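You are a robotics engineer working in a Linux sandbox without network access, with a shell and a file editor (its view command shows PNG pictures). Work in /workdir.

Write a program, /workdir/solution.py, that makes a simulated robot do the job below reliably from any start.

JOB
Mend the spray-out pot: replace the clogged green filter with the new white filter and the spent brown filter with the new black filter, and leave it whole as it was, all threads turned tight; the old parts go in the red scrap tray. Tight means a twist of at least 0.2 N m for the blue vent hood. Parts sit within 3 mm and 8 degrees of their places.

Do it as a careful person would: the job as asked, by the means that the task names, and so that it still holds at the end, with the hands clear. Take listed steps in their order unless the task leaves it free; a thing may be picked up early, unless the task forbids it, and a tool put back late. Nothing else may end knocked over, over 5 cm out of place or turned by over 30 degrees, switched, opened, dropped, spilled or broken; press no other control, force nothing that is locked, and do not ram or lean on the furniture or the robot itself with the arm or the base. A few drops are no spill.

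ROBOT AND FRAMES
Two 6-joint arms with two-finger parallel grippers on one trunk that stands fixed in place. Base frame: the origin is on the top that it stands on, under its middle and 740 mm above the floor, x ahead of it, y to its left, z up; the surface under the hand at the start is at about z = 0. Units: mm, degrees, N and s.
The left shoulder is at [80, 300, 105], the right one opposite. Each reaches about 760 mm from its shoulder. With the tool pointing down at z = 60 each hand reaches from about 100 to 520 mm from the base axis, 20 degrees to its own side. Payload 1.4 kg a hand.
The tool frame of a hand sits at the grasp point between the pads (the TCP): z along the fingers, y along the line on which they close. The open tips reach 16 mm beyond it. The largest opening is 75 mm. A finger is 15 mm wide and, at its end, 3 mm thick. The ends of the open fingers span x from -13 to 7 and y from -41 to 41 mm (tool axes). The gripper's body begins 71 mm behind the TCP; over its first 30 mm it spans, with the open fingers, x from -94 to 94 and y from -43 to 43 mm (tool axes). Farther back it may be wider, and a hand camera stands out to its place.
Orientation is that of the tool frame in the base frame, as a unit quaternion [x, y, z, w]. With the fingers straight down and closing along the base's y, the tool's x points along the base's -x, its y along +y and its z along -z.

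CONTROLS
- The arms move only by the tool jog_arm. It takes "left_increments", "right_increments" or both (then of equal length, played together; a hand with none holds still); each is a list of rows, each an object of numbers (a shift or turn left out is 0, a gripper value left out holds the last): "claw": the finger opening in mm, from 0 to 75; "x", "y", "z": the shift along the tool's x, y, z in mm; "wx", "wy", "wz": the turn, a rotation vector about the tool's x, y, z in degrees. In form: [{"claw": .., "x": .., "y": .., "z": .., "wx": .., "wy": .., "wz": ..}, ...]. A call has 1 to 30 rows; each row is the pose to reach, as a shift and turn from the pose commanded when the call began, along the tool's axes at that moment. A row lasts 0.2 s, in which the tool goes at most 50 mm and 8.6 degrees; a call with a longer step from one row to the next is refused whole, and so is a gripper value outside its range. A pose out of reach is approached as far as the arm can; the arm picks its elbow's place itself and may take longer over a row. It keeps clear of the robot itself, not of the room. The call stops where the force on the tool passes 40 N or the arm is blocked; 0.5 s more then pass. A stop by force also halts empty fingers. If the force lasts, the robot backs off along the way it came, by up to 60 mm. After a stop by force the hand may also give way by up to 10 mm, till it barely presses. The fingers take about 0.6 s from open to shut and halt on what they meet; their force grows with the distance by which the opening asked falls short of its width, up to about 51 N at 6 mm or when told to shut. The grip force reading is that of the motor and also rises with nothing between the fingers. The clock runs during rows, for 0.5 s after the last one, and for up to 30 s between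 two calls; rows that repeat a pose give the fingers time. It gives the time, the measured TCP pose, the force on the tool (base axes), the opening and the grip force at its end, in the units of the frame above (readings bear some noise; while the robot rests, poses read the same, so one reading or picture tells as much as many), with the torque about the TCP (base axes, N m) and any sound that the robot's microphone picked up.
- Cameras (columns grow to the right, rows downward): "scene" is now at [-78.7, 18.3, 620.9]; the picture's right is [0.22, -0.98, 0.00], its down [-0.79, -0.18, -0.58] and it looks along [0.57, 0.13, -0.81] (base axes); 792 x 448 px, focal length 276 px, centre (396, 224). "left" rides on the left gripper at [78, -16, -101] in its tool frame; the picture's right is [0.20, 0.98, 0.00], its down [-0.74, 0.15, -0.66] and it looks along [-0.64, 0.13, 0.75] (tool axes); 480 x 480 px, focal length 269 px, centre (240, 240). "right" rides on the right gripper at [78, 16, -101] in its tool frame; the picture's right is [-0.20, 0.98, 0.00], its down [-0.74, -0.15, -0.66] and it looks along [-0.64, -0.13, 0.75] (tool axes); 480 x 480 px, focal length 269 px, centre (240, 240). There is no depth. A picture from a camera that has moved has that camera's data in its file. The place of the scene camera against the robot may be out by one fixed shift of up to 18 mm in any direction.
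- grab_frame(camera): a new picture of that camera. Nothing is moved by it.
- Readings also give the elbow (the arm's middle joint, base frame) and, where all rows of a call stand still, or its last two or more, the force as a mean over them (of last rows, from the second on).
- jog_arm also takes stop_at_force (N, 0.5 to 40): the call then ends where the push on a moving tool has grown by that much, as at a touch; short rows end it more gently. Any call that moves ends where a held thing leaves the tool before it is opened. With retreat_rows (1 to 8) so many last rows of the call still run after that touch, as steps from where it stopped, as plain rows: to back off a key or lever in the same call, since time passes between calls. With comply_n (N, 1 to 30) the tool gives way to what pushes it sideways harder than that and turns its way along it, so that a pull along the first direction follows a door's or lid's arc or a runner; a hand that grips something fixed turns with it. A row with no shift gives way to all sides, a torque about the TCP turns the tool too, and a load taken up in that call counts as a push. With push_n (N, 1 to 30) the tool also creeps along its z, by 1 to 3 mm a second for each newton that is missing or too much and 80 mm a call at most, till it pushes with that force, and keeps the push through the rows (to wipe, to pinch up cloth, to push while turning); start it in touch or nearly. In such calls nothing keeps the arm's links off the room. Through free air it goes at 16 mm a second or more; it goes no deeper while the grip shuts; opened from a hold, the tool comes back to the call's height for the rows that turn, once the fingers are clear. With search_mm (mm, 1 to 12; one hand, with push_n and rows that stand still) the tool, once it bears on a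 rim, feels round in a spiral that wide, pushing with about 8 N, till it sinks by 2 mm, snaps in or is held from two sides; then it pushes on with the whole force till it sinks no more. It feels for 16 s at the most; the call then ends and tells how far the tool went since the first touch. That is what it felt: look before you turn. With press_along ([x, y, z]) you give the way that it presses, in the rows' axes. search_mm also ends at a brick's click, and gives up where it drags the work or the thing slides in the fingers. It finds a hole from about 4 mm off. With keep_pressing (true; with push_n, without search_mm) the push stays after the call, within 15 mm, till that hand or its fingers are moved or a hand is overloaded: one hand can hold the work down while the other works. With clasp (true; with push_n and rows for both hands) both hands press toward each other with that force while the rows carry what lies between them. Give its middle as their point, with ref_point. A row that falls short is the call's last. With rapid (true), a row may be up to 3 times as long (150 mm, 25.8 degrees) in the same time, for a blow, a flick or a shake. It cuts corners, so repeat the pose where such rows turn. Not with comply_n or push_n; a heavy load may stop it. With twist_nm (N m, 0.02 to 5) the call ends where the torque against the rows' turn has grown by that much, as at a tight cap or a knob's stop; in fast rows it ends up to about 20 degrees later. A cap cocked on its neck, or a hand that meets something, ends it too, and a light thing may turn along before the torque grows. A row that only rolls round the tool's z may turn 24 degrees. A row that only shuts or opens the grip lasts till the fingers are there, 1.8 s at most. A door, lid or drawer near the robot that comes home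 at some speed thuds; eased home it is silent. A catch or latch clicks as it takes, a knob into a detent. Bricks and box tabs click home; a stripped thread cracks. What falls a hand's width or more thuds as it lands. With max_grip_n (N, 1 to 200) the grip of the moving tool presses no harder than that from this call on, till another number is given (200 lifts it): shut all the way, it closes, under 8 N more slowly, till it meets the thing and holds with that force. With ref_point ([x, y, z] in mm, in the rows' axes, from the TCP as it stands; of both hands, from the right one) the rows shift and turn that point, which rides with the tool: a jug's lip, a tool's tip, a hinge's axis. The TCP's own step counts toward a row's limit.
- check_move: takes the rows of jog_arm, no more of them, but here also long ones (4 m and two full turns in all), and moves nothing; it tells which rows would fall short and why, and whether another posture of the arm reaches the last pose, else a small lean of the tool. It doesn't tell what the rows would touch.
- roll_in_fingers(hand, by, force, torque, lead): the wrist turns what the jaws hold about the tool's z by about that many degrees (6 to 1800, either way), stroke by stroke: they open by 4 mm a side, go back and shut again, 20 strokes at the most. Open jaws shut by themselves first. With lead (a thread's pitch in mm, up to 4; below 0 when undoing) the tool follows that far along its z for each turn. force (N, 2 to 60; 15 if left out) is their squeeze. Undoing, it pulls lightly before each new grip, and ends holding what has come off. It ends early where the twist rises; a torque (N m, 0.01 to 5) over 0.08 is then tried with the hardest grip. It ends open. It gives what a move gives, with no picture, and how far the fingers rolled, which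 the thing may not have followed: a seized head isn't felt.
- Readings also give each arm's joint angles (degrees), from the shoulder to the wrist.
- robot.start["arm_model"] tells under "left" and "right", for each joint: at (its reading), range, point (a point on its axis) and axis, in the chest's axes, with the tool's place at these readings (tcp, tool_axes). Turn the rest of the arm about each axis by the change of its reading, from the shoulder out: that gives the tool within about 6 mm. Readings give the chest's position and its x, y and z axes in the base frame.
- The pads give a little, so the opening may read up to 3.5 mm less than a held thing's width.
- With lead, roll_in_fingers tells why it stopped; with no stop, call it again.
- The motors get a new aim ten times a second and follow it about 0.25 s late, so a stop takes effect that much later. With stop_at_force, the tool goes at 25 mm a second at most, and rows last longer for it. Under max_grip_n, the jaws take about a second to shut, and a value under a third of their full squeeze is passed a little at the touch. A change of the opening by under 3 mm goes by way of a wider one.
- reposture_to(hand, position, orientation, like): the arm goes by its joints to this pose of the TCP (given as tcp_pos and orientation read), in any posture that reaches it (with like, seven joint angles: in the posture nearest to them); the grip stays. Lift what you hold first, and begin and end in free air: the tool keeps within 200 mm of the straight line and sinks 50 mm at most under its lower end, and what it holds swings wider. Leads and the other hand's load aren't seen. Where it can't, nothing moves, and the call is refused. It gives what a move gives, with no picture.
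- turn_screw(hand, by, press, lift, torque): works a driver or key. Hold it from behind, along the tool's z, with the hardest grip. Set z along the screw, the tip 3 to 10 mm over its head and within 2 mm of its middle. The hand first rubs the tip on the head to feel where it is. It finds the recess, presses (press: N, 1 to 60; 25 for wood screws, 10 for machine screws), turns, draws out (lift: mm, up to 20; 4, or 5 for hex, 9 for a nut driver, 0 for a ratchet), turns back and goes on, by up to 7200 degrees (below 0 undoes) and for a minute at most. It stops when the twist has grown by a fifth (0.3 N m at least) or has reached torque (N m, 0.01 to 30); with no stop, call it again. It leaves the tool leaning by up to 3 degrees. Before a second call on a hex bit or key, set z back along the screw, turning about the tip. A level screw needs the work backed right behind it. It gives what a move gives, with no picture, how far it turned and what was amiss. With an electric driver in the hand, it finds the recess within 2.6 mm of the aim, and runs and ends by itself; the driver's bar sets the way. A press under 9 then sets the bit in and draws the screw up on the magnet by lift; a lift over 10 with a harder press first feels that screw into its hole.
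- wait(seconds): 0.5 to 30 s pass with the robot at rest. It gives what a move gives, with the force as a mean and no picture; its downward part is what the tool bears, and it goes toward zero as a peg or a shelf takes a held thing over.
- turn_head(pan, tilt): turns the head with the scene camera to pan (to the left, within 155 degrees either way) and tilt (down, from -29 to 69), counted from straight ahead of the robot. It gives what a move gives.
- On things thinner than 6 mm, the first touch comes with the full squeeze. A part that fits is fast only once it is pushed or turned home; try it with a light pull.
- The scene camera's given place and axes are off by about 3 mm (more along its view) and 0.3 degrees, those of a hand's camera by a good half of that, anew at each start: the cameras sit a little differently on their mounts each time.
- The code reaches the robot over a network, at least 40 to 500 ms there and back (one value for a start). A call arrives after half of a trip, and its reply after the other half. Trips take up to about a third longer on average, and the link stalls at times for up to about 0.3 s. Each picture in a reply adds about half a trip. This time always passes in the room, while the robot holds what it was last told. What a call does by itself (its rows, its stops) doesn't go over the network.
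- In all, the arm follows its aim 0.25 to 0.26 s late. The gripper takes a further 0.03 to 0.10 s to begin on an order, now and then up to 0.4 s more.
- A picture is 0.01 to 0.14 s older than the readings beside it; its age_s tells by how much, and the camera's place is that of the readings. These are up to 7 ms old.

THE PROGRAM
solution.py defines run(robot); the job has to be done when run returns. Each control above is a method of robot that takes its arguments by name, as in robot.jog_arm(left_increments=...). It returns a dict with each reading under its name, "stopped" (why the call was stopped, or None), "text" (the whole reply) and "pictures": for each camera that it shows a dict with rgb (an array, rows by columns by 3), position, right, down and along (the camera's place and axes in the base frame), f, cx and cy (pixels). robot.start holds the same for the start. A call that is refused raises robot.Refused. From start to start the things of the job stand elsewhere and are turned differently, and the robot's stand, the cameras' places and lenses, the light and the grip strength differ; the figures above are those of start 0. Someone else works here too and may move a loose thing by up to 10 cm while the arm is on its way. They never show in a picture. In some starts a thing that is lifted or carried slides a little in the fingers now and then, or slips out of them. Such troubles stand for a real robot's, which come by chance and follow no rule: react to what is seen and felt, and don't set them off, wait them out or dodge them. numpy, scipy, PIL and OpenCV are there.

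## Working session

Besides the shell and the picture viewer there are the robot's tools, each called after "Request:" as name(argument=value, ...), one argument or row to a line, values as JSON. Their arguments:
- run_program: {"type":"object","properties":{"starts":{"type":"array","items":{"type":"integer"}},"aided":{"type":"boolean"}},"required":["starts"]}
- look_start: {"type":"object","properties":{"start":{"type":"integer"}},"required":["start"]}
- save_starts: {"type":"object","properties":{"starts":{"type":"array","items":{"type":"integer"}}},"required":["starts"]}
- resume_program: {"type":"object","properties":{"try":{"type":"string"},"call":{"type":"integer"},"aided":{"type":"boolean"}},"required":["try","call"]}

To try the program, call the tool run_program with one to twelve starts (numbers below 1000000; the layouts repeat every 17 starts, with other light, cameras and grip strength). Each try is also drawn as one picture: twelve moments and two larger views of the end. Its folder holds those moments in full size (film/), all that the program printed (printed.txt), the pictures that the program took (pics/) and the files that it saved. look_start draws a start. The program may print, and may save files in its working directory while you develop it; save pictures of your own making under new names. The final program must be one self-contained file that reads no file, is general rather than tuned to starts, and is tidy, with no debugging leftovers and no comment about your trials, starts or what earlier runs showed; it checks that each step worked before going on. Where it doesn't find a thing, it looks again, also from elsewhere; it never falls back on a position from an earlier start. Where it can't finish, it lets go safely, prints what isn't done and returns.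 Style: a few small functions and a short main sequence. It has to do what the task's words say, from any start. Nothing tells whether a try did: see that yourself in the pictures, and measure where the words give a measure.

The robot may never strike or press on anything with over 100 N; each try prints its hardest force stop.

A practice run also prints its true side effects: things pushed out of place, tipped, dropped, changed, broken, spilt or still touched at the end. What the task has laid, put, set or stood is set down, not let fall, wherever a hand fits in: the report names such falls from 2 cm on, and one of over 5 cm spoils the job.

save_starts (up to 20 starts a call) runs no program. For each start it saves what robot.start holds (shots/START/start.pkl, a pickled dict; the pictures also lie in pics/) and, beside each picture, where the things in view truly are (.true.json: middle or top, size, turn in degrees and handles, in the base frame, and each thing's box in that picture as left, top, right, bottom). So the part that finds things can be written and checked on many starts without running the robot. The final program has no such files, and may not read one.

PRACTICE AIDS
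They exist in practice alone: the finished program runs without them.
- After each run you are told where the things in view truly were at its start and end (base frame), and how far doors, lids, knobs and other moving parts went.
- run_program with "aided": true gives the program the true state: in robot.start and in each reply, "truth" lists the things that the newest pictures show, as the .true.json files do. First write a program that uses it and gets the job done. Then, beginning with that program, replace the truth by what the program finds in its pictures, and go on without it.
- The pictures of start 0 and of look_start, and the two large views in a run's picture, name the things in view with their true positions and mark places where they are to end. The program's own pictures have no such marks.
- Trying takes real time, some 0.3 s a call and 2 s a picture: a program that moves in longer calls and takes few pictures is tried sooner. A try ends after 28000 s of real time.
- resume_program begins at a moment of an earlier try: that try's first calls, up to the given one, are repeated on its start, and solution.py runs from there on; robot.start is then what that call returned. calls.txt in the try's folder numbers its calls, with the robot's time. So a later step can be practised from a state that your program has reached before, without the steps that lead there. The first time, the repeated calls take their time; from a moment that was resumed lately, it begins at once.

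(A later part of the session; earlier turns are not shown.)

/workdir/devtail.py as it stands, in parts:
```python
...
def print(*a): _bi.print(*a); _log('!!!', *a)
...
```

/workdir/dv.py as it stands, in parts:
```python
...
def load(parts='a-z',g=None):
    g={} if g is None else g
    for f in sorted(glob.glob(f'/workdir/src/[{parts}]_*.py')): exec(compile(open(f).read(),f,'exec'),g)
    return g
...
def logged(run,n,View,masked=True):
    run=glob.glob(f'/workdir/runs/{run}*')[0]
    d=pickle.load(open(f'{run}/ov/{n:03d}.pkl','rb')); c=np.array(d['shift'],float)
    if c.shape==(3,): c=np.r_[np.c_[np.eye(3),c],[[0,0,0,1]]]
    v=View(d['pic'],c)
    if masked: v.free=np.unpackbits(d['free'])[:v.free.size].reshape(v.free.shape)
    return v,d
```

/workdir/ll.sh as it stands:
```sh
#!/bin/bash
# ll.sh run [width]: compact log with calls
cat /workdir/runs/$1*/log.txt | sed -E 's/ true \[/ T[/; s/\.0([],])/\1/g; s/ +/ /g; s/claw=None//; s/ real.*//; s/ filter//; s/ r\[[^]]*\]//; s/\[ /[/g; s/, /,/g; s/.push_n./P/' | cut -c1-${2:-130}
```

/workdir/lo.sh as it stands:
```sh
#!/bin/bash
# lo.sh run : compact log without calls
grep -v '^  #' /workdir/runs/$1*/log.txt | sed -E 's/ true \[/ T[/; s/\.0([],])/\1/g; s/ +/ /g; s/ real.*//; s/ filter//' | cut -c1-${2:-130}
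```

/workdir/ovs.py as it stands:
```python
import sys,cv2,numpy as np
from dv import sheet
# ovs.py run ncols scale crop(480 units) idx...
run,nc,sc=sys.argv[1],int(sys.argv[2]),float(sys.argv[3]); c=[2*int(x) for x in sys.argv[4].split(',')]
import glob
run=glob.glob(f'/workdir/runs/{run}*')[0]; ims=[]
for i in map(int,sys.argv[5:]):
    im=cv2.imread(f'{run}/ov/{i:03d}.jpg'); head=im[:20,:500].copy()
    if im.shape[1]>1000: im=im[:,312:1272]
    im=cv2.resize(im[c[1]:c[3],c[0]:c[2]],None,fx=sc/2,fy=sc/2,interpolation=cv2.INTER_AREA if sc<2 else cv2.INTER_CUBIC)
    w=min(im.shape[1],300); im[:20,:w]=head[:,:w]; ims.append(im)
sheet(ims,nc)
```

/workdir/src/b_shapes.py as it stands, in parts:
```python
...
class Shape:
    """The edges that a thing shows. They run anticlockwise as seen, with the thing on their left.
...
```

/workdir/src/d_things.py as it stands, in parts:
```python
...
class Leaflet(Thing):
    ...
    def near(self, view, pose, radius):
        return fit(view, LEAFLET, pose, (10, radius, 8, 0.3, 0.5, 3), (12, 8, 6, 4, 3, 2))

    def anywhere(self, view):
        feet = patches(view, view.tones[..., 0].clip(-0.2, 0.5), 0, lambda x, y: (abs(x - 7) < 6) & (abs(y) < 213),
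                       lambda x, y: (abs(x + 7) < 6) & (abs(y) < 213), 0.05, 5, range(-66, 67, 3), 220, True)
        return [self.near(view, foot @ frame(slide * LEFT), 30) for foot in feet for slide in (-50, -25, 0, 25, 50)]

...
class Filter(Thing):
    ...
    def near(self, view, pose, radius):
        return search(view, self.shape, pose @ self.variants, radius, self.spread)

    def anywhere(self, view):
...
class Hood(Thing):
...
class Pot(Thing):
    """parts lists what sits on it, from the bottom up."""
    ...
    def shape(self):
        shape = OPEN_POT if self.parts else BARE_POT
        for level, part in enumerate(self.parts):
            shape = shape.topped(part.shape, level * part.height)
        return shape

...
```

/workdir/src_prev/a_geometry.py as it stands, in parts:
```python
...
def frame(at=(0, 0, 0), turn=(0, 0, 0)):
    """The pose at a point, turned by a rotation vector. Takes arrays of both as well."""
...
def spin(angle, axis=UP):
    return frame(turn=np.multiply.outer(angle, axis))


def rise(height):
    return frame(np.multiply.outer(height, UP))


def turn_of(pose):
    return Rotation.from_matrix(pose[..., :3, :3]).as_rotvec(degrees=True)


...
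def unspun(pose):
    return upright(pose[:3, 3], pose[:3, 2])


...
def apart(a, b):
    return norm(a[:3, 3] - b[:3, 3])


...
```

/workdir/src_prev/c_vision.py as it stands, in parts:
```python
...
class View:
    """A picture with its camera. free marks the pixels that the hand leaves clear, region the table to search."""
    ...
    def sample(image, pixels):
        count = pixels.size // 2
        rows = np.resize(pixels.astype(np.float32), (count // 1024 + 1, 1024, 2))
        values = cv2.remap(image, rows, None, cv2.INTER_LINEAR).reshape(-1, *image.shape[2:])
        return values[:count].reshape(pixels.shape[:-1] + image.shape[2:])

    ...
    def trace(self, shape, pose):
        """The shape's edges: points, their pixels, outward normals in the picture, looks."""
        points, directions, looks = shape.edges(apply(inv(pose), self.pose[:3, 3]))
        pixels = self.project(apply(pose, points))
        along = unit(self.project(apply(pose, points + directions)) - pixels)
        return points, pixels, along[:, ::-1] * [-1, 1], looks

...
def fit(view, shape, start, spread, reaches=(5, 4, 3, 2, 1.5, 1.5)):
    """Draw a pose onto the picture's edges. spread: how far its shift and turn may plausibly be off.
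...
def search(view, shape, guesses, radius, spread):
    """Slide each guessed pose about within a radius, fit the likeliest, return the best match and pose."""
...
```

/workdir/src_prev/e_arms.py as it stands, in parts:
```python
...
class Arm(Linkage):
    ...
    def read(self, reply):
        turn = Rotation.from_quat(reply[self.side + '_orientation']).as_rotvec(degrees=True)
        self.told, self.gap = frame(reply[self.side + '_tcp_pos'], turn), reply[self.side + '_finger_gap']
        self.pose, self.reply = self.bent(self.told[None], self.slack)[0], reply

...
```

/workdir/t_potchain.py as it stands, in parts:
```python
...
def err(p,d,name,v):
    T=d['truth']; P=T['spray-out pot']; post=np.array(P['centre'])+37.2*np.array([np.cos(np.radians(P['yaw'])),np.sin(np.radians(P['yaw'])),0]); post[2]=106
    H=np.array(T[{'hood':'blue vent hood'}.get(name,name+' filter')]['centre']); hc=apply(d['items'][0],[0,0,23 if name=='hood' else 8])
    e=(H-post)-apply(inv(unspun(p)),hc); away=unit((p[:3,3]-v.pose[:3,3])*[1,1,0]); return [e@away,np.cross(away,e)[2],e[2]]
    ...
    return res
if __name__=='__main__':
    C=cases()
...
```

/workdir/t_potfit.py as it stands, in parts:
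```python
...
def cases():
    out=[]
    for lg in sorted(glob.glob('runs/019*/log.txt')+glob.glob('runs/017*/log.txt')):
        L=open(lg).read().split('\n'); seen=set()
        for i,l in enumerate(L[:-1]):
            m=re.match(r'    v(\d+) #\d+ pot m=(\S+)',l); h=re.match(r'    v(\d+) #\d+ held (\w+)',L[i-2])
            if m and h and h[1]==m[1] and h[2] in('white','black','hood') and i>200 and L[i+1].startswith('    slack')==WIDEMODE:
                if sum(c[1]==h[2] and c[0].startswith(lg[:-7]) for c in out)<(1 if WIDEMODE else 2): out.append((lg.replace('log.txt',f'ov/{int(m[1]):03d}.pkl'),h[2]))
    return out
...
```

View /workdir/pics/z.png

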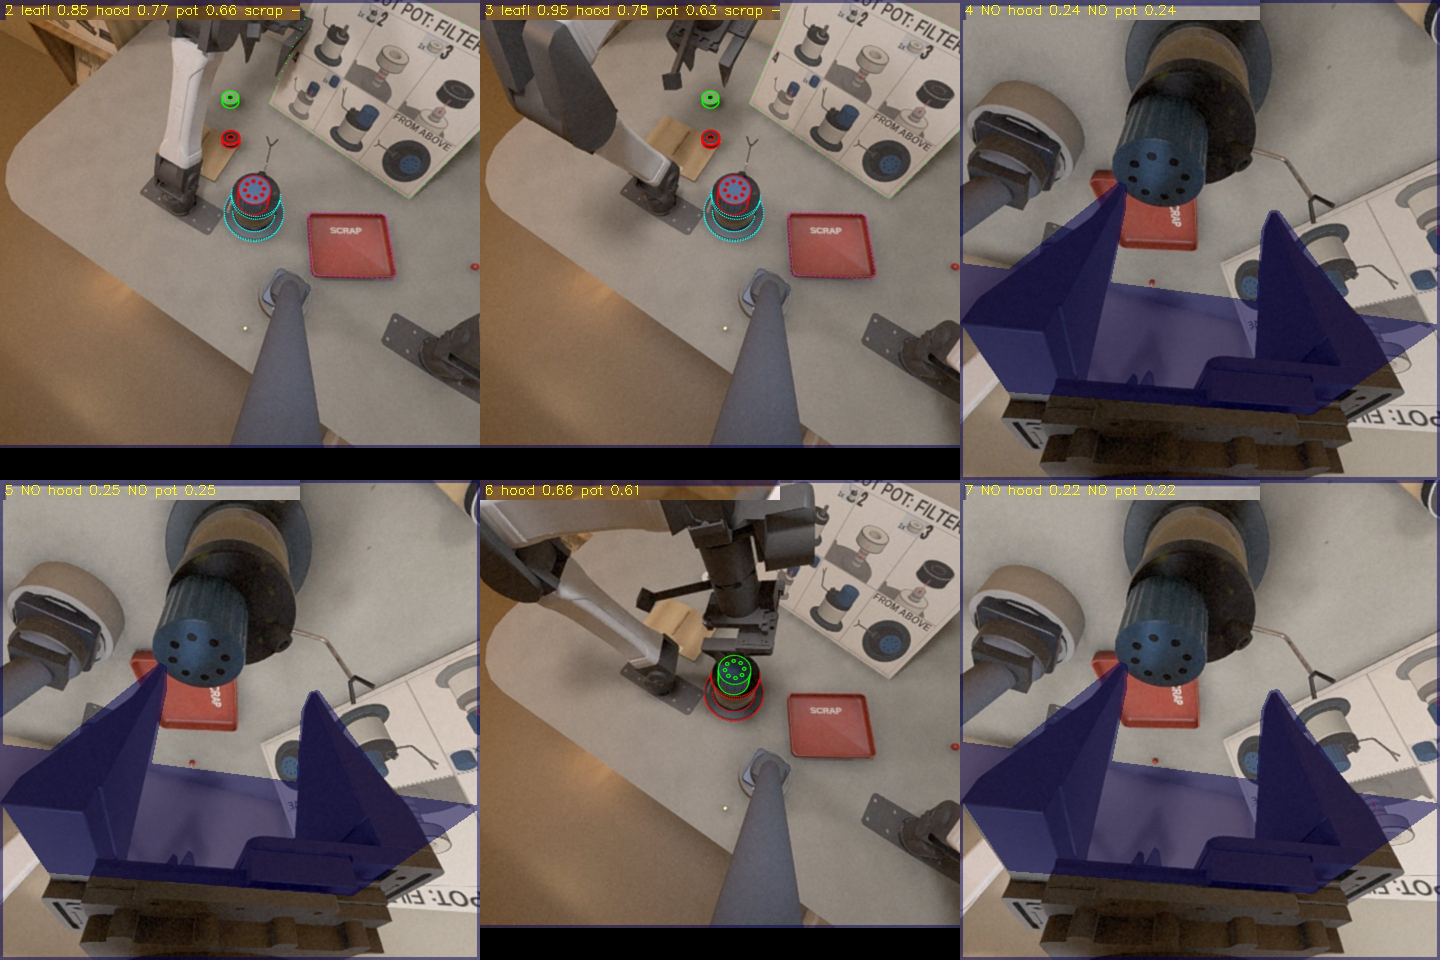

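```bash
cd /workdir && export OMP_NUM_THREADS=1 OPENBLAS_NUM_THREADS=1 && cat > t_tmp.py <<'E'
from dv import *
g=load(); globals().update(g)
v,d=logged('020_start104',4,View)
h=Hood(); p0=frame((112.6,145.2,103.9))
for dz in (-40,-30,-20,-10,0,10,20):
    t=time.time(); m,p=h.near(v,p0@rise(dz),40); print(dz,round(m,2),p[:3,3],turn_of(unspun(p)),round(time.time()-t,2))
for m,p in h.anywhere(v): print(round(m,2),None if p is None else p[:3,3])
print(v.pose[:3,3])
E
python t_tmp.py; ./ll.sh 020_start104 | sed -n 15,26p
```

```text
-40 0.3 [145.9 103.4  61.9] [-0.7 -1.3  0. ] 4.69
-30 0.32 [100.7 151.6  73.8] [-0.7 -0.5  0. ] 0.6
-20 0.29 [102.1 131.9  83.7] [-1.2 -2.5  0. ] 0.72
-10 0.29 [101.5 140.7  94. ] [ 0.4 -2.5  0. ] 0.98
0 0.3 [ 99.1 109.1 105. ] [2.7 2.3 0. ] 0.59
10 0.74 [100.8 105.8 114.3] [-6.5 -1.4  0. ] 0.6
20 0.4 [ 98.8 118.1 121.6] [-2.4 -0.6  0. ] 0.64
0.18 [578.  -97.5   0.1]
0.37 [ 483.5 -257.3   -0.1]
0.19 [126.5 -40.8   1.3]
0.3 [105.3  98.4 101.1]
0.29 [315.1 -35.6  97.3]
0.24 [336.9 -78.   99.3]
[ 65.1 245.2 268.2]
 v3 #4 black m=0.52 [269.9 301.7 3.6] t[2.2 -1.9] h-0 T[259,294,17] yaw 165.0 tilt 0 tones [-79. 0. 6.] rim -24
== take_off_hood [] #4
== unscrew [] #4
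 #6 t25 l n12 claw=75 p[114.1 146. 206.1] e[1.7 -1.9 -0.4] F[0.8,0.6,2.9] T[0.02,0,0.06] g75.0 
 approach left lean 24 heading -71 rel 0 to [112.6 145.2 103.9]
 v4 #7 NO hood m=0.24 None T[110,141,121] yaw -165.0 tilt 0
 v4 #7 NO pot m=0.24 None T[146,151,71] yaw -165.0 tilt 0
 v5 #8 NO hood m=0.25 None T[110,141,121] yaw -165.0 tilt 0
 v5 #8 NO pot m=0.25 None T[146,151,71] yaw -165.0 tilt 0
 v6 #9 hood m=0.66 [113.2 143.9 105.7] t[0.3 -0.2] h-8 T[110,141,121] yaw -165.0 tilt 0
 v6 #9 pot m=0.61 [113.3 143.9 112.1] t[-0.4 -0.8] h-161 T[146,151,71] yaw -165.0 tilt 0
 #11 t30 l n1 claw=75 p[111.1 147.1 208. ] e[-0.7 -0.3 -0.2] F[1,-0.4,-0.6] T[-0.04,0,-0.07] g75.0 
```

```bash
cd /workdir && ./lo.sh 020_start2018 150 | grep -v 'hood m=' | sed -n 12,62p; python ovs.py 020_start2018 3 1 0,0,480,480 20 21 49 50 51 52
```

```text
== take_off_hood [] #4
== unscrew [] #4
 approach right lean 20 heading 48 rel 0 to [ 229.2 -112.4 107.4]
 v4 #7 pot m=0.45 [223.9 -85.8 110. ] t[ 3.4 -0.2] h-59 T[204, -68, 71] yaw -55.0 tilt 0
 slack right [ 0. 0.5 0.3 1.6 1.5 -0.6] pot [223. -99.2 105.4] t[0.5 0. ] h-59
 v5 #10 pot m=0.47 [221.3 -99.8 106.2] t[0.7 0.3] h-60 T[204, -68, 71] yaw -55.0 tilt 0
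 v6 #12 pot m=0.51 [220.8 -99.4 106.6] t[0.9 0.1] h-60 T[204, -68, 71] yaw -55.0 tilt 0
 v20 #86 pot m=0.48 [221.1 -99.9 106.5] t[0.7 0.2] h-60 T[204, -68, 71] yaw -55.0 tilt 0
 held hood at [ 0. 0. -0.] lean 20.0 side -0.0
 held hood at [ 0.2 0.2 -0.6] lean 20.0 side -0.9
 v21 #88 NO pot m=0.33 None T[204, -68, 71] yaw -55.0 tilt 0
!!! the hood is still on its thread
== free_hands [] #89
== take_off_hood [] #91
== unscrew [] #91
 approach right lean 20 heading 51 rel 0 to [221.1 -99.9 105.4]
 v22 #94 pot m=0.36 [221.8 -99.2 110.1] t[0.6 0.4] h-60 T[204, -68, 71] yaw -55.0 tilt 0
 slack right [-0. 0.5 0.7 1.3 1.9 -0.7] pot [ 222.9 -100.3 108.2] t[0.3 0.3] h-60
 v23 #97 pot m=0.44 [ 222. -101. 105.6] t[ 0.3 -0.1] h-58 T[204, -68, 71] yaw -55.0 tilt 0
 v24 #99 pot m=0.48 [ 220.6 -100.5 105.5] t[ 0.3 -0.1] h-59 T[204, -68, 71] yaw -55.0 tilt 0
 v39 #175 pot m=0.46 [ 221.5 -100.8 105.4] t[0.3 0. ] h-59 T[204, -68, 71] yaw -55.0 tilt 0
 held hood at [ 0. -0. 0.] lean 20.0 side -0.0
 held hood at [-0.1 0.8 -0.2] lean 20.2 side -0.5
 v40 #177 pot m=0.47 [223.4 -99.7 104.2] t[ 0.7 -0.2] h-55 T[204, -68, 71] yaw -55.0 tilt 0
== free_hands [] #177
== put_down ['free spot'] #179
 approach right lean 20 heading 79 rel 30 to [340. 20. 0.]
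 held hood at [-0.3 0.5 -0.1] lean 20.1 side -0.4
== bring ['brown', 'scrap tray'] #189
== pick_up ['brown'] #189
 approach right lean 20 heading 51 rel 0 to [223.3 -99.9 120.2]
 v44 #192 pot m=0.47 [ 223.1 -100.3 104.8] t[0.6 0.2] h-56 T[204, -68, 71] yaw -55.0 tilt 0
 slack right [ 0. 0.5 0.6 1.5 2. -0.8] pot [ 223.4 -101.2 105.1] t[0.4 0.2] h-56
 v45 #195 pot m=0.51 [ 223.1 -101.7 105.4] t[0.4 0.1] h-58 T[204, -68, 71] yaw -55.0 tilt 0
 v46 #197 pot m=0.48 [ 222.1 -101.9 105.6] t[0.5 0.2] h-58 T[204, -68, 71] yaw -55.0 tilt 0
 held brown at [-0. -0. 0.] lean 20.0 side -0.0
== put_down ['scrap tray'] #199
 approach right lean 20 heading 37 rel 30 to [ 283.8 -272. 4. ]
 v47 #202 held brown m=0.70 [ 278.5 -274.5 66.4] t[-1.3 0.4] h37 T[287, -268, 77] yaw -70.0 tilt 1 tones [-216. 62. -51.] rim -114
 held brown at [ 2.5 0.2 -2.4] lean 20.7 side 0.4
 v47 #202 scrap tray m=-1.00 [ 257.5 -297.5 0. ] t[0. 0.] h80 T[266, -290, 11] yaw -99.0 tilt 0
 v48 #209 brown m=0.63 [ 268.6 -264.3 -0.2] t[-1.6 1.5] h38 T[277, -257, 12] yaw -70.0 tilt 0 tones [-151. 52. -73.] rim -74
 v48 #209 scrap tray m=-1.00 [ 257.5 -297.5 0. ] t[0. 0.] h80 T[266, -290, 11] yaw -99.0 tilt 0
== bring ['green', 'scrap tray'] #209
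== pick_up ['green'] #209
 approach right lean 20 heading 51 rel 0 to [ 222.1 -101.9 105.6]
 v49 #212 NO pot m=0.39 None T[204, -68, 71] yaw -55.0 tilt 0
 v50 #213 pot m=0.42 [ 224.9 -102.4 104.3] t[-1.2 -1.5] h31 T[204, -68, 71] yaw -55.0 tilt 0
 approach right lean 20 heading 50 rel 0 to [ 224.9 -102.4 104.3]
 v51 #216 pot m=0.42 [ 224.3 -102.1 105.1] t[-1.4 -1.4] h35 T[204, -68, 71] yaw -55.0 tilt 0
 slack right [ 0. 0.5 0.5 1.5 1.6 -0.5] pot [ 222.9 -100.7 105.3] t[-1.1 -1.1] h35
```

View /workdir/pics/z.png

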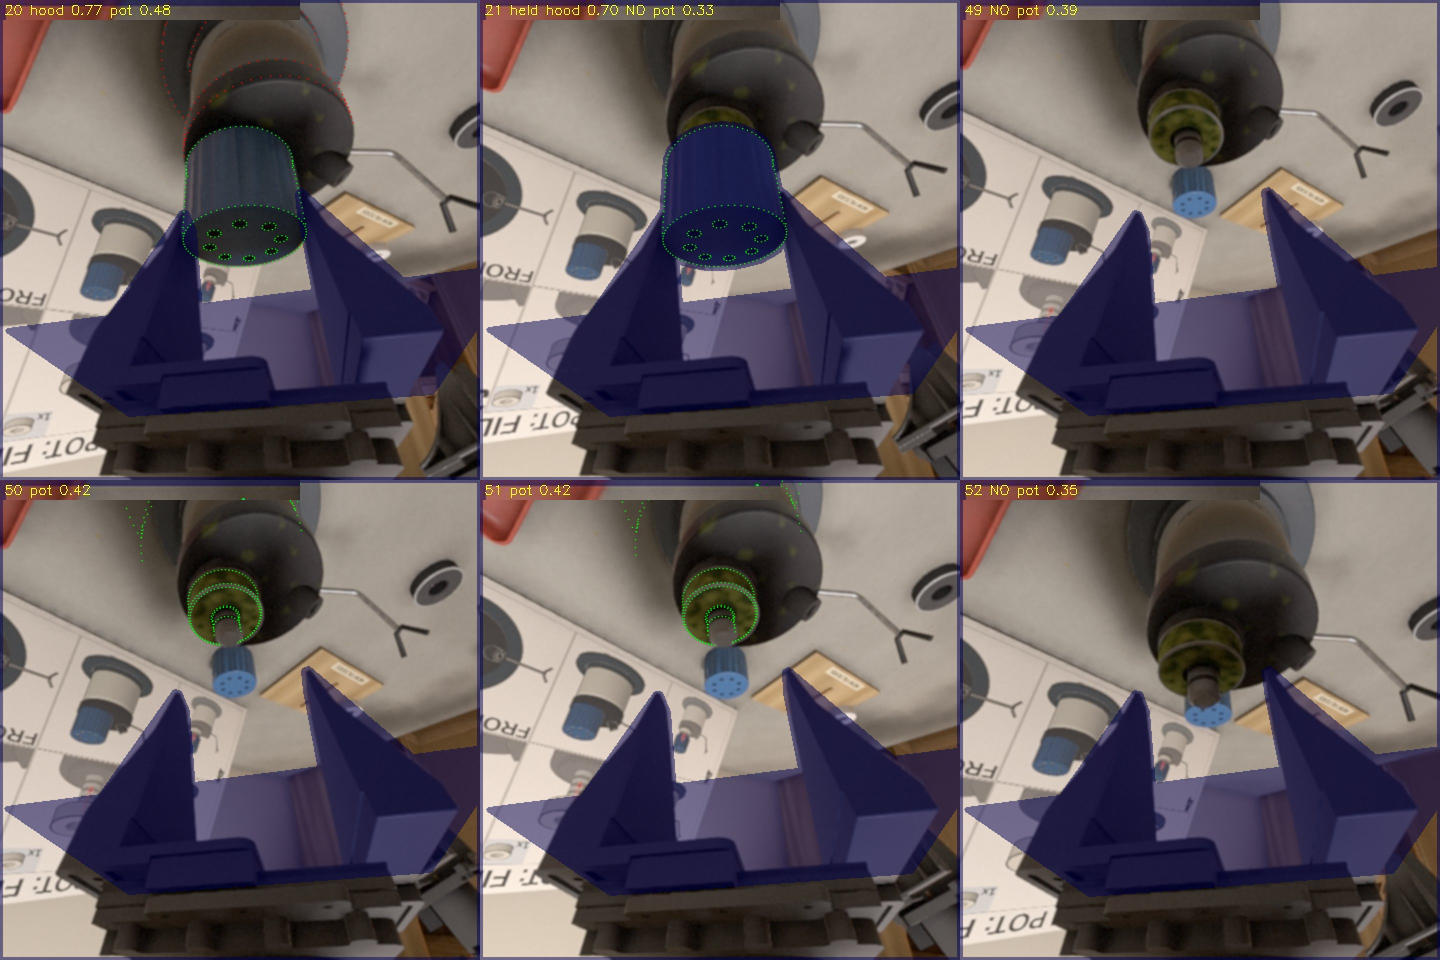

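```bash
cd /workdir && export OMP_NUM_THREADS=1 OPENBLAS_NUM_THREADS=1 && cat > mkset.py <<'E'
"""collect logged sightings: (pkl, thing, parts, pose, m, wide)"""
import glob,re,pickle,sys,numpy as np
from dv import *
g=load('a'); globals().update(g)
out=[]
for lg in sorted(sum([glob.glob(f'runs/{r}*/log.txt') for r in sys.argv[1:]],[])):
    L=open(lg).read().split('\n'); step=None; last={}
    for i,l in enumerate(L[:-1]):
        m=re.match(r'    v(\d+) #\d+ (NO |held )?(pot|hood|\w+ filter) m=(\S+) (?:\[([^\]]*)\] t\[([^\]]*)\] h(\S+))?',l)
        if not m: continue
        f=lg.replace('log.txt',f'ov/{int(m[1]):03d}.pkl')
        try: d=pickle.load(open(f,'rb'))
        except Exception: continue
        T=d['truth']
        if 'spray-out pot' not in T: continue
        P=T['spray-out pot']; post=np.array(P['centre'])+37.2*np.array([np.cos(np.radians(P['yaw'])),np.sin(np.radians(P['yaw'])),0])
        pose=None
        if m[5]:
            pose=frame(np.array(m[5].split(),float),[*map(float,m[6].split()),0])@spin(float(m[7]))
        out.append(dict(f=f,name=m[3].split()[0],tag=(m[2] or '').strip(),m=float(m[4]),pose=pose,hand=d['pic']['rgb'].shape[1]==480,
                        hooded=m[3]=='pot' and f' v{m[1]} ' in L[i-1] and ' hood m' in L[i-1] and 'held' not in L[i-1] and 'put_down' , wide=L[i+1].startswith('    slack'),line=i,yaw=P['yaw'],
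                        prev=[x for x in L[:i] if x.startswith('== ')][-2:]))
pickle.dump(out,open('set.pkl','wb')); print(len(out))
import collections
print(collections.Counter((o['name'],o['tag'],o['hand']) for o in out))
E
python mkset.py 019 020; ./lo.sh 020_start101 100 | grep -v 'hood m=' | sed -n 12,90p
```

```text
2337
Counter({('hood', '', True): 841, ('pot', '', True): 586, ('hood', 'held', True): 106, ('black', '', True): 99, ('white', '', True): 96, ('pot', '', False): 78, ('pot', 'NO', True): 76, ('hood', '', False): 74, ('black', 'held', True): 73, ('white', 'held', True): 72, ('hood', 'NO', True): 60, ('white', '', False): 44, ('black', '', False): 43, ('brown', 'held', True): 22, ('brown', '', True): 21, ('green', 'held', True): 20, ('green', '', True): 20, ('white', 'NO', True): 2, ('black', 'NO', False): 1, ('brown', 'NO', True): 1, ('brown', 'NO', False): 1, ('brown', '', False): 1})
== take_off_hood [] #4
== unscrew [] #4
 approach right lean 20 heading 41 rel 0 to [ 266.7 -121.3 99.8]
 v4 #7 pot m=0.62 [ 261.5 -109.1 111.8] t[ 4.1 -1.6] h-69 T[248, -90, 71] yaw -68.0 tilt 0
 slack right [ 0. 0.6 0.4 2.3 1.5 -0.6] pot [ 255.2 -124.7 105.2] t[ 0.7 -0.2] h-69
 v5 #10 pot m=0.67 [ 253.7 -124.5 105.9] t[ 0.9 -0. ] h-70 T[248, -90, 71] yaw -68.0 tilt 0
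 v6 #12 pot m=0.66 [ 252.9 -124. 106. ] t[ 0.9 -0.1] h-69 T[248, -90, 71] yaw -68.0 tilt 0
 v20 #86 pot m=0.62 [ 254.6 -125.4 106.8] t[ 1. -0.3] h-67 T[248, -90, 71] yaw -67.0 tilt 0
 held hood at [ 0. -0. 0.] lean 20.0 side 0.0
 held hood at [ 0.1 -0.5 0.2] lean 20.1 side 0.2
 v21 #88 pot m=0.70 [ 254.3 -124. 106.4] t[ 0.9 -0.3] h-68 T[248, -90, 71] yaw -67.0 tilt 0
== free_hands [] #88
== put_down ['free spot'] #90
 approach right lean 20 heading -38 rel -45 to [ 220. -280. 0.]
 held hood at [ 0.3 -0.6 0.4] lean 19.8 side -0.1
== bring ['brown', 'scrap tray'] #100
== pick_up ['brown'] #100
 approach right lean 20 heading 42 rel 0 to [ 254.2 -124.2 122.4]
 v25 #103 pot m=0.57 [ 254.8 -123.1 105.9] t[ 1. -0.2] h-67 T[248, -90, 71] yaw -67.0 tilt 0
 slack right [ 0. 0.7 0.4 2.7 1.8 -0.7] pot [ 254.1 -125.4 105.8] t[ 0.5 -0.1] h-67
 v26 #106 pot m=0.59 [ 253.8 -126.5 105.8] t[0.5 0. ] h-68 T[248, -90, 71] yaw -67.0 tilt 0
 v27 #108 pot m=0.61 [ 253.6 -126.8 105.7] t[0.5 0. ] h-68 T[248, -90, 71] yaw -67.0 tilt 0
 held brown at [ 0. -0. -0.] lean 20.0 side -0.0
 STOP None stopped in row 8 (right hand): the held thing left the tool; the commanded pose is now th
!!! the brown slipped out of the fingers
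== free_hands [] #110
== bring ['brown', 'scrap tray'] #112
 v28 #113 pot m=0.45 [ 255.5 -124.9 120.9] t[-0.2 -1.3] h-60 T[248, -90, 71] yaw -67.0 tilt 0
 v28 #113 held brown m=0.29 [ 250.4 -133.2 138.6] t[ -5. -11.] h-61 T[262, -124, 130] yaw -66.0 tilt
 v28 #113 NO brown m=0.25 None T[262, -124, 130] yaw -66.0 tilt 0
 v29 #114 NO brown m=0.25 None T[262, -124, 130] yaw -66.0 tilt 0
 v30 #116 brown m=0.43 [ 255. -115.9 137.4] t[1.8 6.8] h-60 T[262, -124, 130] yaw -66.0 tilt 0 tones
== pick_up ['brown'] #116
 approach right lean 20 heading 43 rel 0 to [ 255. -115.9 137.4]
 v31 #119 pot m=0.53 [ 252.8 -124.9 106.1] t[-0.3 0.9] h-74 T[248, -90, 71] yaw -67.0 tilt 0
 slack right [ 0. 0.7 0.4 2.4 1.8 -1. ] pot [ 254.4 -124.3 106.1] t[-0.2 0.6] h-74
 v32 #122 pot m=0.49 [ 254.4 -125. 106.2] t[ 0. -0.3] h-67 T[248, -90, 71] yaw -67.0 tilt 0
 v33 #124 pot m=0.49 [ 254.6 -125.1 105.6] t[ 0.1 -0.4] h-67 T[248, -90, 71] yaw -67.0 tilt 0
 held brown at [-0. -0. -0.] lean 20.0 side -0.0
== put_down ['scrap tray'] #126
 approach right lean 20 heading -38 rel -30 to [ 421.3 -350.5 4. ]
 v34 #129 held brown m=0.64 [ 417. -351.7 65.4] t[ 0.7 -0.3] h-38 T[428, -345, 77] yaw -148.0 tilt 1
 held brown at [ 0.8 -0.2 0.5] lean 20.2 side -0.7
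 v34 #129 scrap tray m=-1.00 [ 402.5 -327.5 0. ] t[0. 0.] h-80 T[413, -321, 11] yaw -81.0 tilt 0
 v35 #136 brown m=0.68 [ 412.1 -362.2 0.3] t[0.2 0.8] h-38 T[423, -355, 12] yaw -149.0 tilt 0 tones 
 v35 #136 scrap tray m=-1.00 [ 402.5 -330. 0. ] t[0. 0.] h-80 T[413, -321, 11] yaw -81.0 tilt 0
== bring ['green', 'scrap tray'] #136
== pick_up ['green'] #136
 approach right lean 20 heading 42 rel 0 to [ 254.6 -125.1 105.6]
 v36 #139 pot m=0.52 [ 254.2 -126.5 107.6] t[ 0.9 -0.5] h-70 T[248, -90, 71] yaw -67.0 tilt 0
 slack right [-0. 0.6 0.5 2.6 1.8 -1.1] pot [ 253.3 -127.8 107.2] t[ 0.7 -0.3] h-70
 v37 #142 pot m=0.50 [ 253.3 -128. 106.2] t[ 0.7 -0.3] h-70 T[248, -90, 71] yaw -67.0 tilt 0
 v38 #144 pot m=0.48 [ 253. -127.7 105. ] t[ 0.6 -0.2] h-70 T[248, -90, 71] yaw -67.0 tilt 0
 held green at [ 0. -0. -0.] lean 20.0 side 0.0
== put_down ['scrap tray'] #146
 approach right lean 20 heading -44 rel -45 to [ 396.2 -294.5 4. ]
 v39 #149 held green m=0.59 [ 397.1 -295.9 63.8] t[0. 1.] h-44 T[409, -290, 75] yaw -154.0 tilt 1 to
 held green at [1.4 0.1 0.3] lean 20.6 side 0.5
 v39 #149 scrap tray m=-1.00 [ 400. -325. 0.] t[0. 0.] h-80 T[413, -321, 11] yaw -81.0 tilt 0
 v40 #156 green m=0.62 [ 394.5 -290.2 -0.4] t[0.6 0.4] h-44 T[406, -284, 12] yaw -155.0 tilt 0 tones
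 v40 #156 scrap tray m=-1.00 [ 400. -325. 0.] t[0. 0.] h-80 T[413, -321, 11] yaw -81.0 tilt 0
== bring ['white', 'pot'] #156
== pick_up ['white'] #156
 approach right lean 20 heading 73 rel 0 to [175.1 75.8 4.1]
 v41 #159 white m=0.68 [159.8 71.5 9.2] t[ 0.9 -1.5] h-0 T[168, 70, 17] yaw 128.0 tilt 0 tones [-1. 
 v42 #162 white m=0.60 [157.8 70.9 10.4] t[0.5 2.5] h-0 T[168, 70, 17] yaw 128.0 tilt 0 tones [-61. 
 v43 #164 white m=0.59 [158.6 71.4 9.6] t[1.9 3.4] h-0 T[168, 70, 17] yaw 128.0 tilt 0 tones [-79. 7
 v44 #166 white m=0.54 [157.8 70.2 11.3] t[ 1.9 -0.1] h-0 T[168, 70, 17] yaw 128.0 tilt 0 tones [-76
 v45 #168 white m=0.54 [157.1 69.6 12.2] t[ 2. -1.] h-0 T[168, 70, 17] yaw 128.0 tilt 0 tones [-82. 
 held white at [0. 0. 0.] lean 20.0 side -0.0
== put_down ['pot'] #170
 approach right lean 20 heading 42 rel 0 to [ 253. -127.7 105. ]
 v46 #173 held white m=0.65 [ 254.4 -129.7 169.5] t[ 0.6 -1.2] h41 T[262, -126, 177] yaw 97.0 tilt 1
 held white at [-0.3 -0.6 -0.3] lean 19.7 side 0.5
 v46 #173 pot m=0.60 [ 256.1 -126.5 103.6] t[-0.1 0.4] h-66 T[248, -90, 71] yaw -67.0 tilt 0
 slack right [-0. 0.8 0.3 2.6 1.9 -1.2] pot [ 257. -125.9 104.2] t[-0.1 0.3] h-66
== put_on_post ['white'] #174
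 v47 #176 held white m=0.66 [ 256.3 -127.4 157.7] t[-0.6 0.6] h42 T[264, -124, 166] yaw 98.0 tilt 2 
 held white at [-0.2 -0.6 0.2] lean 20.0 side 0.6
```

```bash
cd /workdir && export OMP_NUM_THREADS=1 OPENBLAS_NUM_THREADS=1 && cat > mkset.py <<'E'
"""collect logged sightings"""
import glob,re,pickle,sys,numpy as np,collections
from dv import *
g=load('a'); globals().update(g)
out=[]
for lg in sorted(sum([glob.glob(f'runs/{r}*/log.txt') for r in sys.argv[1:]],[])):
    L=open(lg).read().split('\n'); parts=['green','brown','hood']; posting=None; last={}; dirty=False
    for i,l in enumerate(L[:-1]):
        h=re.match(r'    held (\w+).* at \[',l)
        if h and h[1] in parts: parts.remove(h[1])
        if 'still on its thread' in l: parts.append('hood')
        if 'slipped' in l: dirty=True
        if l.startswith("== bring ['green"): dirty=False; parts=['green']
        h=re.match(r"== put_on_post \['(\w+)",l)
        if h: posting=h[1]
        m=re.match(r'    v(\d+) #\d+ (NO |held )?(pot|hood|\w+ filter) m=(\S+) (?:\[([^\]]*)\] t\[([^\]]*)\] h(\S+))?',l)
        if not m: continue
        name,tag=m[3].split()[0],(m[2] or '').strip()
        if name==posting and tag!='held': parts.append(name); posting=None
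        f=lg.replace('log.txt',f'ov/{int(m[1]):03d}.pkl')
        hand=cv2.imread(f.replace('pkl','jpg')).shape[1]==960
        pose=frame(np.array(m[5].split(),float),[*map(float,m[6].split()),0])@spin(float(m[7])) if m[5] else None
        if not dirty: out.append(dict(f=f,name=name,tag=tag,m=float(m[4]),pose=pose,hand=hand,parts=list(parts),wide=L[i+1].startswith('    slack') or L[i-1].startswith('   approach'),prior=last.get(name)))
        if pose is not None: last[name]=pose
pickle.dump(out,open('set.pkl','wb')); print(len(out))
for k in sorted({(o['name'],o['hand'],tuple(o['parts']) if o['name']=='pot' else o['tag']=='held') for o in out},key=str):
    M=[o['m'] for o in out if (o['name'],o['hand'],tuple(o['parts']) if o['name']=='pot' else o['tag']=='held')==k and '104' not in o['f']]
    if M: print(k,len(M),np.percentile(M,[0,5,25,50]).round(2).tolist())
E
python mkset.py 019 020
```

```text
2327
('black', False, False) 42 [0.24, 0.52, 0.54, 0.56]
('black', True, False) 99 [0.32, 0.48, 0.6, 0.66]
('black', True, True) 73 [0.44, 0.54, 0.6, 0.66]
('brown', True, False) 20 [0.62, 0.63, 0.66, 0.67]
('brown', True, True) 20 [0.56, 0.63, 0.67, 0.7]
('green', True, False) 20 [0.56, 0.58, 0.62, 0.63]
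('green', True, True) 20 [0.56, 0.57, 0.59, 0.62]
('hood', False, False) 42 [0.67, 0.71, 0.75, 0.78]
('hood', True, False) 841 [0.51, 0.6, 0.65, 0.69]
('hood', True, True) 106 [0.56, 0.61, 0.67, 0.7]
('pot', False, ('green', 'brown', 'hood')) 42 [0.48, 0.56, 0.63, 0.67]
('pot', False, ('green',)) 1 [0.44, 0.44, 0.44, 0.44]
('pot', False, ()) 3 [0.58, 0.58, 0.58, 0.59]
('pot', True, ('green', 'brown')) 88 [0.33, 0.48, 0.53, 0.56]
('pot', True, ('green', 'brown', 'hood')) 88 [0.11, 0.35, 0.5, 0.54]
('pot', True, ('green',)) 78 [0.29, 0.35, 0.43, 0.49]
('pot', True, ('white', 'black')) 83 [0.44, 0.45, 0.5, 0.54]
('pot', True, ('white', 'black', 'hood')) 101 [0.09, 0.33, 0.44, 0.55]
('pot', True, ('white',)) 88 [0.43, 0.44, 0.49, 0.54]
('pot', True, ()) 72 [0.18, 0.21, 0.52, 0.53]
('white', False, False) 42 [0.54, 0.69, 0.76, 0.8]
('white', True, False) 98 [0.05, 0.47, 0.55, 0.58]
('white', True, True) 72 [0.47, 0.55, 0.59, 0.62]
```

```bash
cd /workdir && export OMP_NUM_THREADS=1 OPENBLAS_NUM_THREADS=1 && cat > t_sep.py <<'E'
"""right and wrong poses for each logged sighting -> sep.pkl"""
from dv import *
from multiprocessing import Pool
g=load(); globals().update(g)
S=pickle.load(open('set.pkl','rb'))
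def view_of(f):
    d=pickle.load(open(f,'rb')); v=View(d['pic'],d['shift']); v.free=np.unpackbits(d['free'])[:v.free.size].reshape(v.free.shape); return v
def thing(o):
    if o['name']=='pot':
        p=Pot([Filter(k) for k in o['parts']],Hood()); p.parts.pop(); return p
    return Hood() if o['name']=='hood' else Filter(o['name'])
def one(o):
    cv2.setNumThreads(1); v=view_of(o['f']); t=thing(o); rng=np.random.default_rng(int(o['m']*1000))
    ref=o['pose']
    wrong=[]
    for k in range(3):
        a=rng.uniform(0,6.28); r=(45,60,90)[k]
        guess=frame((r*np.cos(a),r*np.sin(a),0))@ref
        m,p=search(v,t.shape,[guess@rise(h) for h in (-8,0,8)],30,t.spread)
        if p is not None and apart(p,ref)>14: wrong.append(p)
    return dict(o,wrong=wrong)
if __name__=='__main__':
    C=[]; rng=np.random.default_rng(0)
    for name,n in (('pot',45),('hood',12),('white',14),('black',14),('green',4),('brown',4)):
        A=[o for o in S if o['name']==name and o['hand'] and 'start104' not in o['f'] and not (name=='pot' and 'hood' in o['parts'])]
        for o in A:
            if o['pose'] is None and name=='pot' and o['f'].endswith(('2018/ov/021.pkl','2018/ov/049.pkl')): o['pose']=o['prior']
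        A=sorted([o for o in A if o['pose'] is not None and not ('2018' in o['f'] and int(o['f'][-7:-4])>49)],key=lambda o:o['m'])
        C+=A[:n]+[A[i] for i in rng.choice(np.arange(n,len(A)),n,replace=False)]
    with Pool() as P: R=P.map(one,C)
    pickle.dump(R,open('sep.pkl','wb')); print(len(R))
E
time python t_sep.py
cat > t_meas.py <<'E'
from t_sep import *
import t_sep
R=pickle.load(open('sep.pkl','rb'))
def ev(o):
    v=view_of(o['f']); t=thing(o); rng=np.random.default_rng(1)
    m,p=fit(v,t.shape,o['pose']@frame(rng.normal(0,.5,3),rng.normal(0,.5,3)),t.spread)
    w=[fit(v,t.shape,q,t.spread) for q in o['wrong']]
    return m,max([a for a,q in w if apart(q,o['pose'])>14],default=np.nan),apart(p,o['pose'])
def report(tag):
    with Pool() as P: A=np.array(P.map(ev,R))
    s=f'{tag:28s}'
    for names in (('pot',),('hood',),('white',),('black','green','brown')):
        B=A[[o['name'] in names for o in R]]
        r=np.percentile(B[:,0],[0,10,50]); w=np.nanpercentile(B[:,1],[50,90,100])
        s+=f" | {names[0][:3]} R{100*r[0]:.0f} {100*r[1]:.0f} {100*r[2]:.0f} W{100*w[0]:.0f} {100*w[1]:.0f} {100*w[2]:.0f}"
    print(s,f'moved {np.mean(A[:,2]):.2f}',flush=True); return A
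if __name__=='__main__':
    report('base')
    def setup(smooth=1,lo=.03,span=.15,tang=0,sig=.7,colour=0,wide=0):
        def contrast(self,pixels,normals,looks,reach):
            offsets=np.arange(-reach-2,reach+2.1,.5)
            px=pixels[...,None,:]+offsets[:,None]*normals[:,None]
            grey=self.sample(self.grey,px)
            if tang:
                t=(normals[:,::-1]*[-1,1])[:,None]*tang
                grey=(grey+self.sample(self.grey,px+t)+self.sample(self.grey,px-t))/3
            if smooth>1: grey=ndimage.uniform_filter1d(grey,smooth,axis=-2)
            step=grey[...,6:-2]-grey[...,2:-6]
            inner,outer=grey[...,4:-4]-grey[...,:-8],grey[...,4:-4]-grey[...,8:]
            found=np.choose(looks[:,None],[abs(step),step,-step,np.minimum(inner,outer),-np.maximum(inner,outer)])
            return offsets[4:-4],found/(grey.mean(axis=-1,keepdims=True)+10)
        def nearest_edges(self,pixels,normals,looks,reach):
            offsets,found=self.contrast(pixels,normals,looks,reach+.5)
            peaks=np.where(found[:,1:-1]>=np.maximum(found[:,:-2],found[:,2:]),found[:,1:-1],0).clip(0)
            best=np.argmax(np.sqrt(peaks)*np.exp(-.5*(offsets[1:-1]/reach)**2),axis=1)
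            rows=np.arange(len(best)); a,b,c=(found[rows,best+k] for k in range(3))
            fraction=np.clip((c-a)/np.maximum(2*b-a-c,1e-6),-1,1)
            return offsets[best+1]+fraction/4,np.clip((peaks[rows,best]-lo)/span,0,1)
        View.contrast=contrast; View.nearest_edges=nearest_edges
    for k in eval(sys.argv[1]): setup(**k); report(' '.join(f'{a}={b}' for a,b in k.items()))
E
time python t_meas.py "[dict(lo=.02,span=.08),dict(smooth=3),dict(smooth=3,lo=.02,span=.08),dict(smooth=5,lo=.02,span=.06),dict(tang=2.5),dict(tang=2.5,lo=.02,span=.08),dict(tang=2.5,smooth=3,lo=.015,span=.06)]"
```

```text
186
base                         | pot R26 39 48 W19 26 35 | hoo R0 52 58 W24 30 38 | whi R0 0 49 W25 35 48 | bla R0 0 45 W21 32 38 moved 0.92
lo=0.02 span=0.08            | pot R28 40 50 W24 32 37 | hoo R0 55 61 W27 32 41 | whi R0 0 53 W28 40 53 | bla R0 0 46 W24 35 39 moved 0.94
smooth=3                     | pot R29 37 50 W19 25 36 | hoo R0 55 61 W24 32 41 | whi R0 0 51 W26 35 45 | bla R0 0 45 W21 32 37 moved 0.98
smooth=3 lo=0.02 span=0.08   | pot R30 40 53 W24 33 40 | hoo R0 57 63 W30 36 48 | whi R0 0 54 W30 40 52 | bla R0 0 46 W25 35 39 moved 1.02
smooth=5 lo=0.02 span=0.06   | pot R33 41 53 W27 36 45 | hoo R0 59 67 W35 43 47 | whi R0 0 57 W37 45 55 | bla R0 0 45 W28 38 44 moved 1.00
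tang=2.5                     | pot R26 38 49 W18 23 36 | hoo R0 47 51 W23 30 37 | whi R0 0 51 W24 35 46 | bla R0 0 46 W20 31 41 moved 0.97
tang=2.5 lo=0.02 span=0.08   | pot R30 39 52 W23 29 38 | hoo R0 50 54 W26 32 47 | whi R0 0 54 W28 38 50 | bla R0 0 46 W25 34 43 moved 1.00
tang=2.5 smooth=3 lo=0.015 span=0.06 | pot R32 42 53 W25 33 45 | hoo R0 52 57 W32 36 47 | whi R0 0 56 W31 43 52 | bla R0 0 46 W27 37 42 moved 1.01
real	1m31.492s
user	2m45.087s
sys	0m13.806s

real	1m1.231s
user	1m58.402s
sys	0m0.777s
```

```bash
cd /workdir && export OMP_NUM_THREADS=1 OPENBLAS_NUM_THREADS=1 && cat > t_cls.py <<'E'
from t_sep import *
import collections
A=[o for o in S if o['name']=='pot' and o['hand'] and o['pose'] is not None and 'hood' not in o['parts'] and not ('2018' in o['f'] and int(o['f'][-7:-4])>49)]
def one(o):
    v=view_of(o['f']); t=thing(o); sh=t.shape; out=[]
    m,p=fit(v,sh,o['pose'],t.spread,(2,1.5,1.5))
    for kind,items in (('rings',sh.rings),('sides',sh.sides)):
        for it in items:
            pts,px,n,lk=v.trace(Shape(sh.drums,**{kind:[it]}),p)
            if not len(px): continue
            s=v.sample(v.free,px)>0
            if not s.any(): continue
            off,w=v.nearest_edges(px[s],n[s],lk[s],1.5)
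            out.append(((tuple(o['parts']),kind[0],tuple(round(float(x),1) for x in it)),s.sum(),(w*np.exp(-(off/.7)**2)).sum(),w.sum(),(w*off).sum()))
    return out
if __name__=='__main__':
    with Pool() as P: R=P.map(one,A)
    D=collections.defaultdict(lambda:np.zeros(4)); N=collections.Counter(tuple(o['parts']) for o in A)
    for r in R:
        for k,*x in r: D[k]+=x
    last=None
    for k in sorted(D,key=lambda k:k[0]):
        if k[0]!=last: print(k[0],N[k[0]]); last=k[0]
        n,h,w,o=D[k]
        if n/N[k[0]]>1.5: print(f'   {k[1]} {str(k[2]):34s} n{n/N[k[0]]:4.0f} hit {h/n:.2f} w {w/n:.2f} off {o/w:+.2f}')
E
python t_cls.py
```

```text
() 66
   r (-17.0, 0.0, 47.8, -10.7, 0.0)     n  28 hit 0.74 w 0.92 off +0.20
   r (-17.0, 0.0, 47.9, -23.7, 1.0)     n  22 hit 0.43 w 0.64 off -0.28
   r (-17.0, 0.0, 66.2, -96.4, 0.0)     n  16 hit 0.72 w 0.92 off +0.15
   r (-17.0, 0.0, 47.0, -96.3, 1.0)     n   8 hit 0.37 w 0.73 off +0.31
   r (0.0, 0.0, 8.0, 7.0, 4.0)          n  14 hit 0.51 w 0.58 off +0.14
   r (0.0, 0.0, 8.0, 15.0, 4.0)         n  13 hit 0.56 w 0.62 off -0.03
   r (0.0, 0.0, 8.0, 23.0, 4.0)         n   9 hit 0.57 w 0.66 off -0.05
   r (0.0, 0.0, 24.0, 0.0, 0.0)         n  59 hit 0.48 w 0.89 off -0.11
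   s (-17.0, 48.0, -24.0, -10.0, 0.0)   n   8 hit 0.49 w 0.99 off -0.56
   s (0.0, 8.0, 0.0, 30.0, 0.0)         n  15 hit 0.52 w 0.97 off +0.26
('green',) 61
   r (-17.0, 0.0, 47.8, -10.7, 0.0)     n  31 hit 0.51 w 0.79 off +0.03
   r (-17.0, 0.0, 47.9, -23.7, 1.0)     n  29 hit 0.64 w 0.86 off -0.16
   r (-17.0, 0.0, 66.2, -96.4, 0.0)     n  29 hit 0.57 w 0.82 off +0.08
   r (-17.0, 0.0, 66.0, -106.0, 1.0)    n   8 hit 0.33 w 0.65 off -0.28
   r (-17.0, 0.0, 47.0, -96.3, 1.0)     n  24 hit 0.44 w 0.76 off +0.27
   r (0.0, 0.0, 8.0, 15.0, 4.0)         n  14 hit 0.29 w 0.67 off +0.00
   r (0.0, 0.0, 8.0, 23.0, 4.0)         n  14 hit 0.31 w 0.59 off -0.10
   r (0.0, 0.0, 21.5, 16.0, 1.0)        n  57 hit 0.55 w 0.85 off -0.03
   r (0.0, 0.0, 22.5, 14.2, 2.0)        n  54 hit 0.39 w 0.65 off +0.29
   r (0.0, 0.0, 8.8, 14.9, 0.0)         n  17 hit 0.41 w 0.84 off +0.16
   r (0.0, 0.0, 22.4, 1.3, 1.0)         n  34 hit 0.44 w 0.73 off -0.09
   s (-17.0, 48.0, -24.0, -10.0, 0.0)   n   8 hit 0.61 w 0.96 off -0.38
   s (0.0, 8.0, 0.0, 30.0, 0.0)         n  10 hit 0.40 w 0.90 off -0.04
('green', 'brown') 87
   r (-17.0, 0.0, 47.8, -10.7, 0.0)     n  31 hit 0.62 w 0.84 off +0.04
   r (-17.0, 0.0, 47.9, -23.7, 1.0)     n  28 hit 0.62 w 0.81 off -0.16
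   r (-17.0, 0.0, 66.2, -96.4, 0.0)     n  24 hit 0.62 w 0.84 off +0.04
   r (-17.0, 0.0, 66.0, -106.0, 1.0)    n   5 hit 0.34 w 0.64 off -0.28
   r (-17.0, 0.0, 47.0, -96.3, 1.0)     n  19 hit 0.43 w 0.76 off +0.23
   r (0.0, 0.0, 22.4, 1.3, 1.0)         n  32 hit 0.47 w 0.73 off -0.24
   s (-17.0, 48.0, -24.0, -10.0, 0.0)   n   8 hit 0.56 w 0.98 off -0.44
   r (0.0, 0.0, 21.5, 16.0, 1.0)        n  16 hit 0.59 w 0.93 off +0.22
   r (0.0, 0.0, 22.5, 14.2, 2.0)        n  26 hit 0.47 w 0.82 off +0.45
   r (0.0, 0.0, 21.5, 32.0, 1.0)        n  49 hit 0.68 w 0.92 off +0.09
   r (0.0, 0.0, 22.5, 30.2, 2.0)        n  42 hit 0.36 w 0.54 off +0.13
   r (0.0, 0.0, 8.8, 30.9, 0.0)         n  20 hit 0.32 w 0.92 off -0.44
   r (0.0, 0.0, 22.4, 17.3, 1.0)        n  26 hit 0.62 w 0.85 off +0.03
('white',) 88
   r (-17.0, 0.0, 47.8, -10.7, 0.0)     n  24 hit 0.65 w 0.88 off +0.09
   r (-17.0, 0.0, 47.9, -23.7, 1.0)     n  17 hit 0.37 w 0.61 off -0.22
   r (-17.0, 0.0, 66.2, -96.4, 0.0)     n  13 hit 0.62 w 0.89 off -0.17
   r (-17.0, 0.0, 47.0, -96.3, 1.0)     n   5 hit 0.34 w 0.66 off +0.39
   r (0.0, 0.0, 8.0, 15.0, 4.0)         n  14 hit 0.38 w 0.74 off +0.17
   r (0.0, 0.0, 8.0, 23.0, 4.0)         n  11 hit 0.41 w 0.74 off +0.33
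   r (0.0, 0.0, 22.3, 15.1, 0.0)        n  54 hit 0.50 w 0.80 off +0.08
   r (0.0, 0.0, 8.8, 14.9, 1.0)         n  16 hit 0.30 w 0.69 off +0.63
   r (0.0, 0.0, 22.4, 0.0, 0.0)         n  34 hit 0.60 w 0.94 off +0.04
   s (-17.0, 48.0, -24.0, -10.0, 0.0)   n   8 hit 0.46 w 0.94 off -0.55
   s (0.0, 8.0, 0.0, 30.0, 0.0)         n   7 hit 0.42 w 0.82 off -0.01
   s (0.0, 22.0, 2.0, 14.0, 0.0)        n   8 hit 0.37 w 0.95 off +0.69
('white', 'black') 83
   r (-17.0, 0.0, 47.8, -10.7, 0.0)     n  25 hit 0.68 w 0.90 off +0.12
   r (-17.0, 0.0, 47.9, -23.7, 1.0)     n  19 hit 0.39 w 0.65 off -0.30
   r (-17.0, 0.0, 66.2, -96.4, 0.0)     n  15 hit 0.61 w 0.82 off +0.01
   r (-17.0, 0.0, 47.0, -96.3, 1.0)     n   7 hit 0.41 w 0.77 off +0.35
   r (0.0, 0.0, 22.3, 15.1, 0.0)        n  32 hit 0.43 w 0.89 off -0.14
   r (0.0, 0.0, 22.4, 0.0, 0.0)         n  34 hit 0.53 w 0.87 off +0.20
   r (0.0, 0.0, 21.5, 32.0, 1.0)        n  27 hit 0.69 w 0.88 off +0.03
   r (0.0, 0.0, 22.5, 30.2, 2.0)        n  31 hit 0.42 w 0.60 off +0.20
   r (0.0, 0.0, 8.8, 30.9, 0.0)         n   7 hit 0.35 w 0.84 off -0.34
   r (0.0, 0.0, 22.4, 17.3, 1.0)        n  32 hit 0.42 w 0.80 off +0.28
   s (-17.0, 48.0, -24.0, -10.0, 0.0)   n   8 hit 0.54 w 0.97 off -0.43
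   s (0.0, 22.0, 2.0, 14.0, 0.0)        n   8 hit 0.38 w 0.94 off +0.20
```

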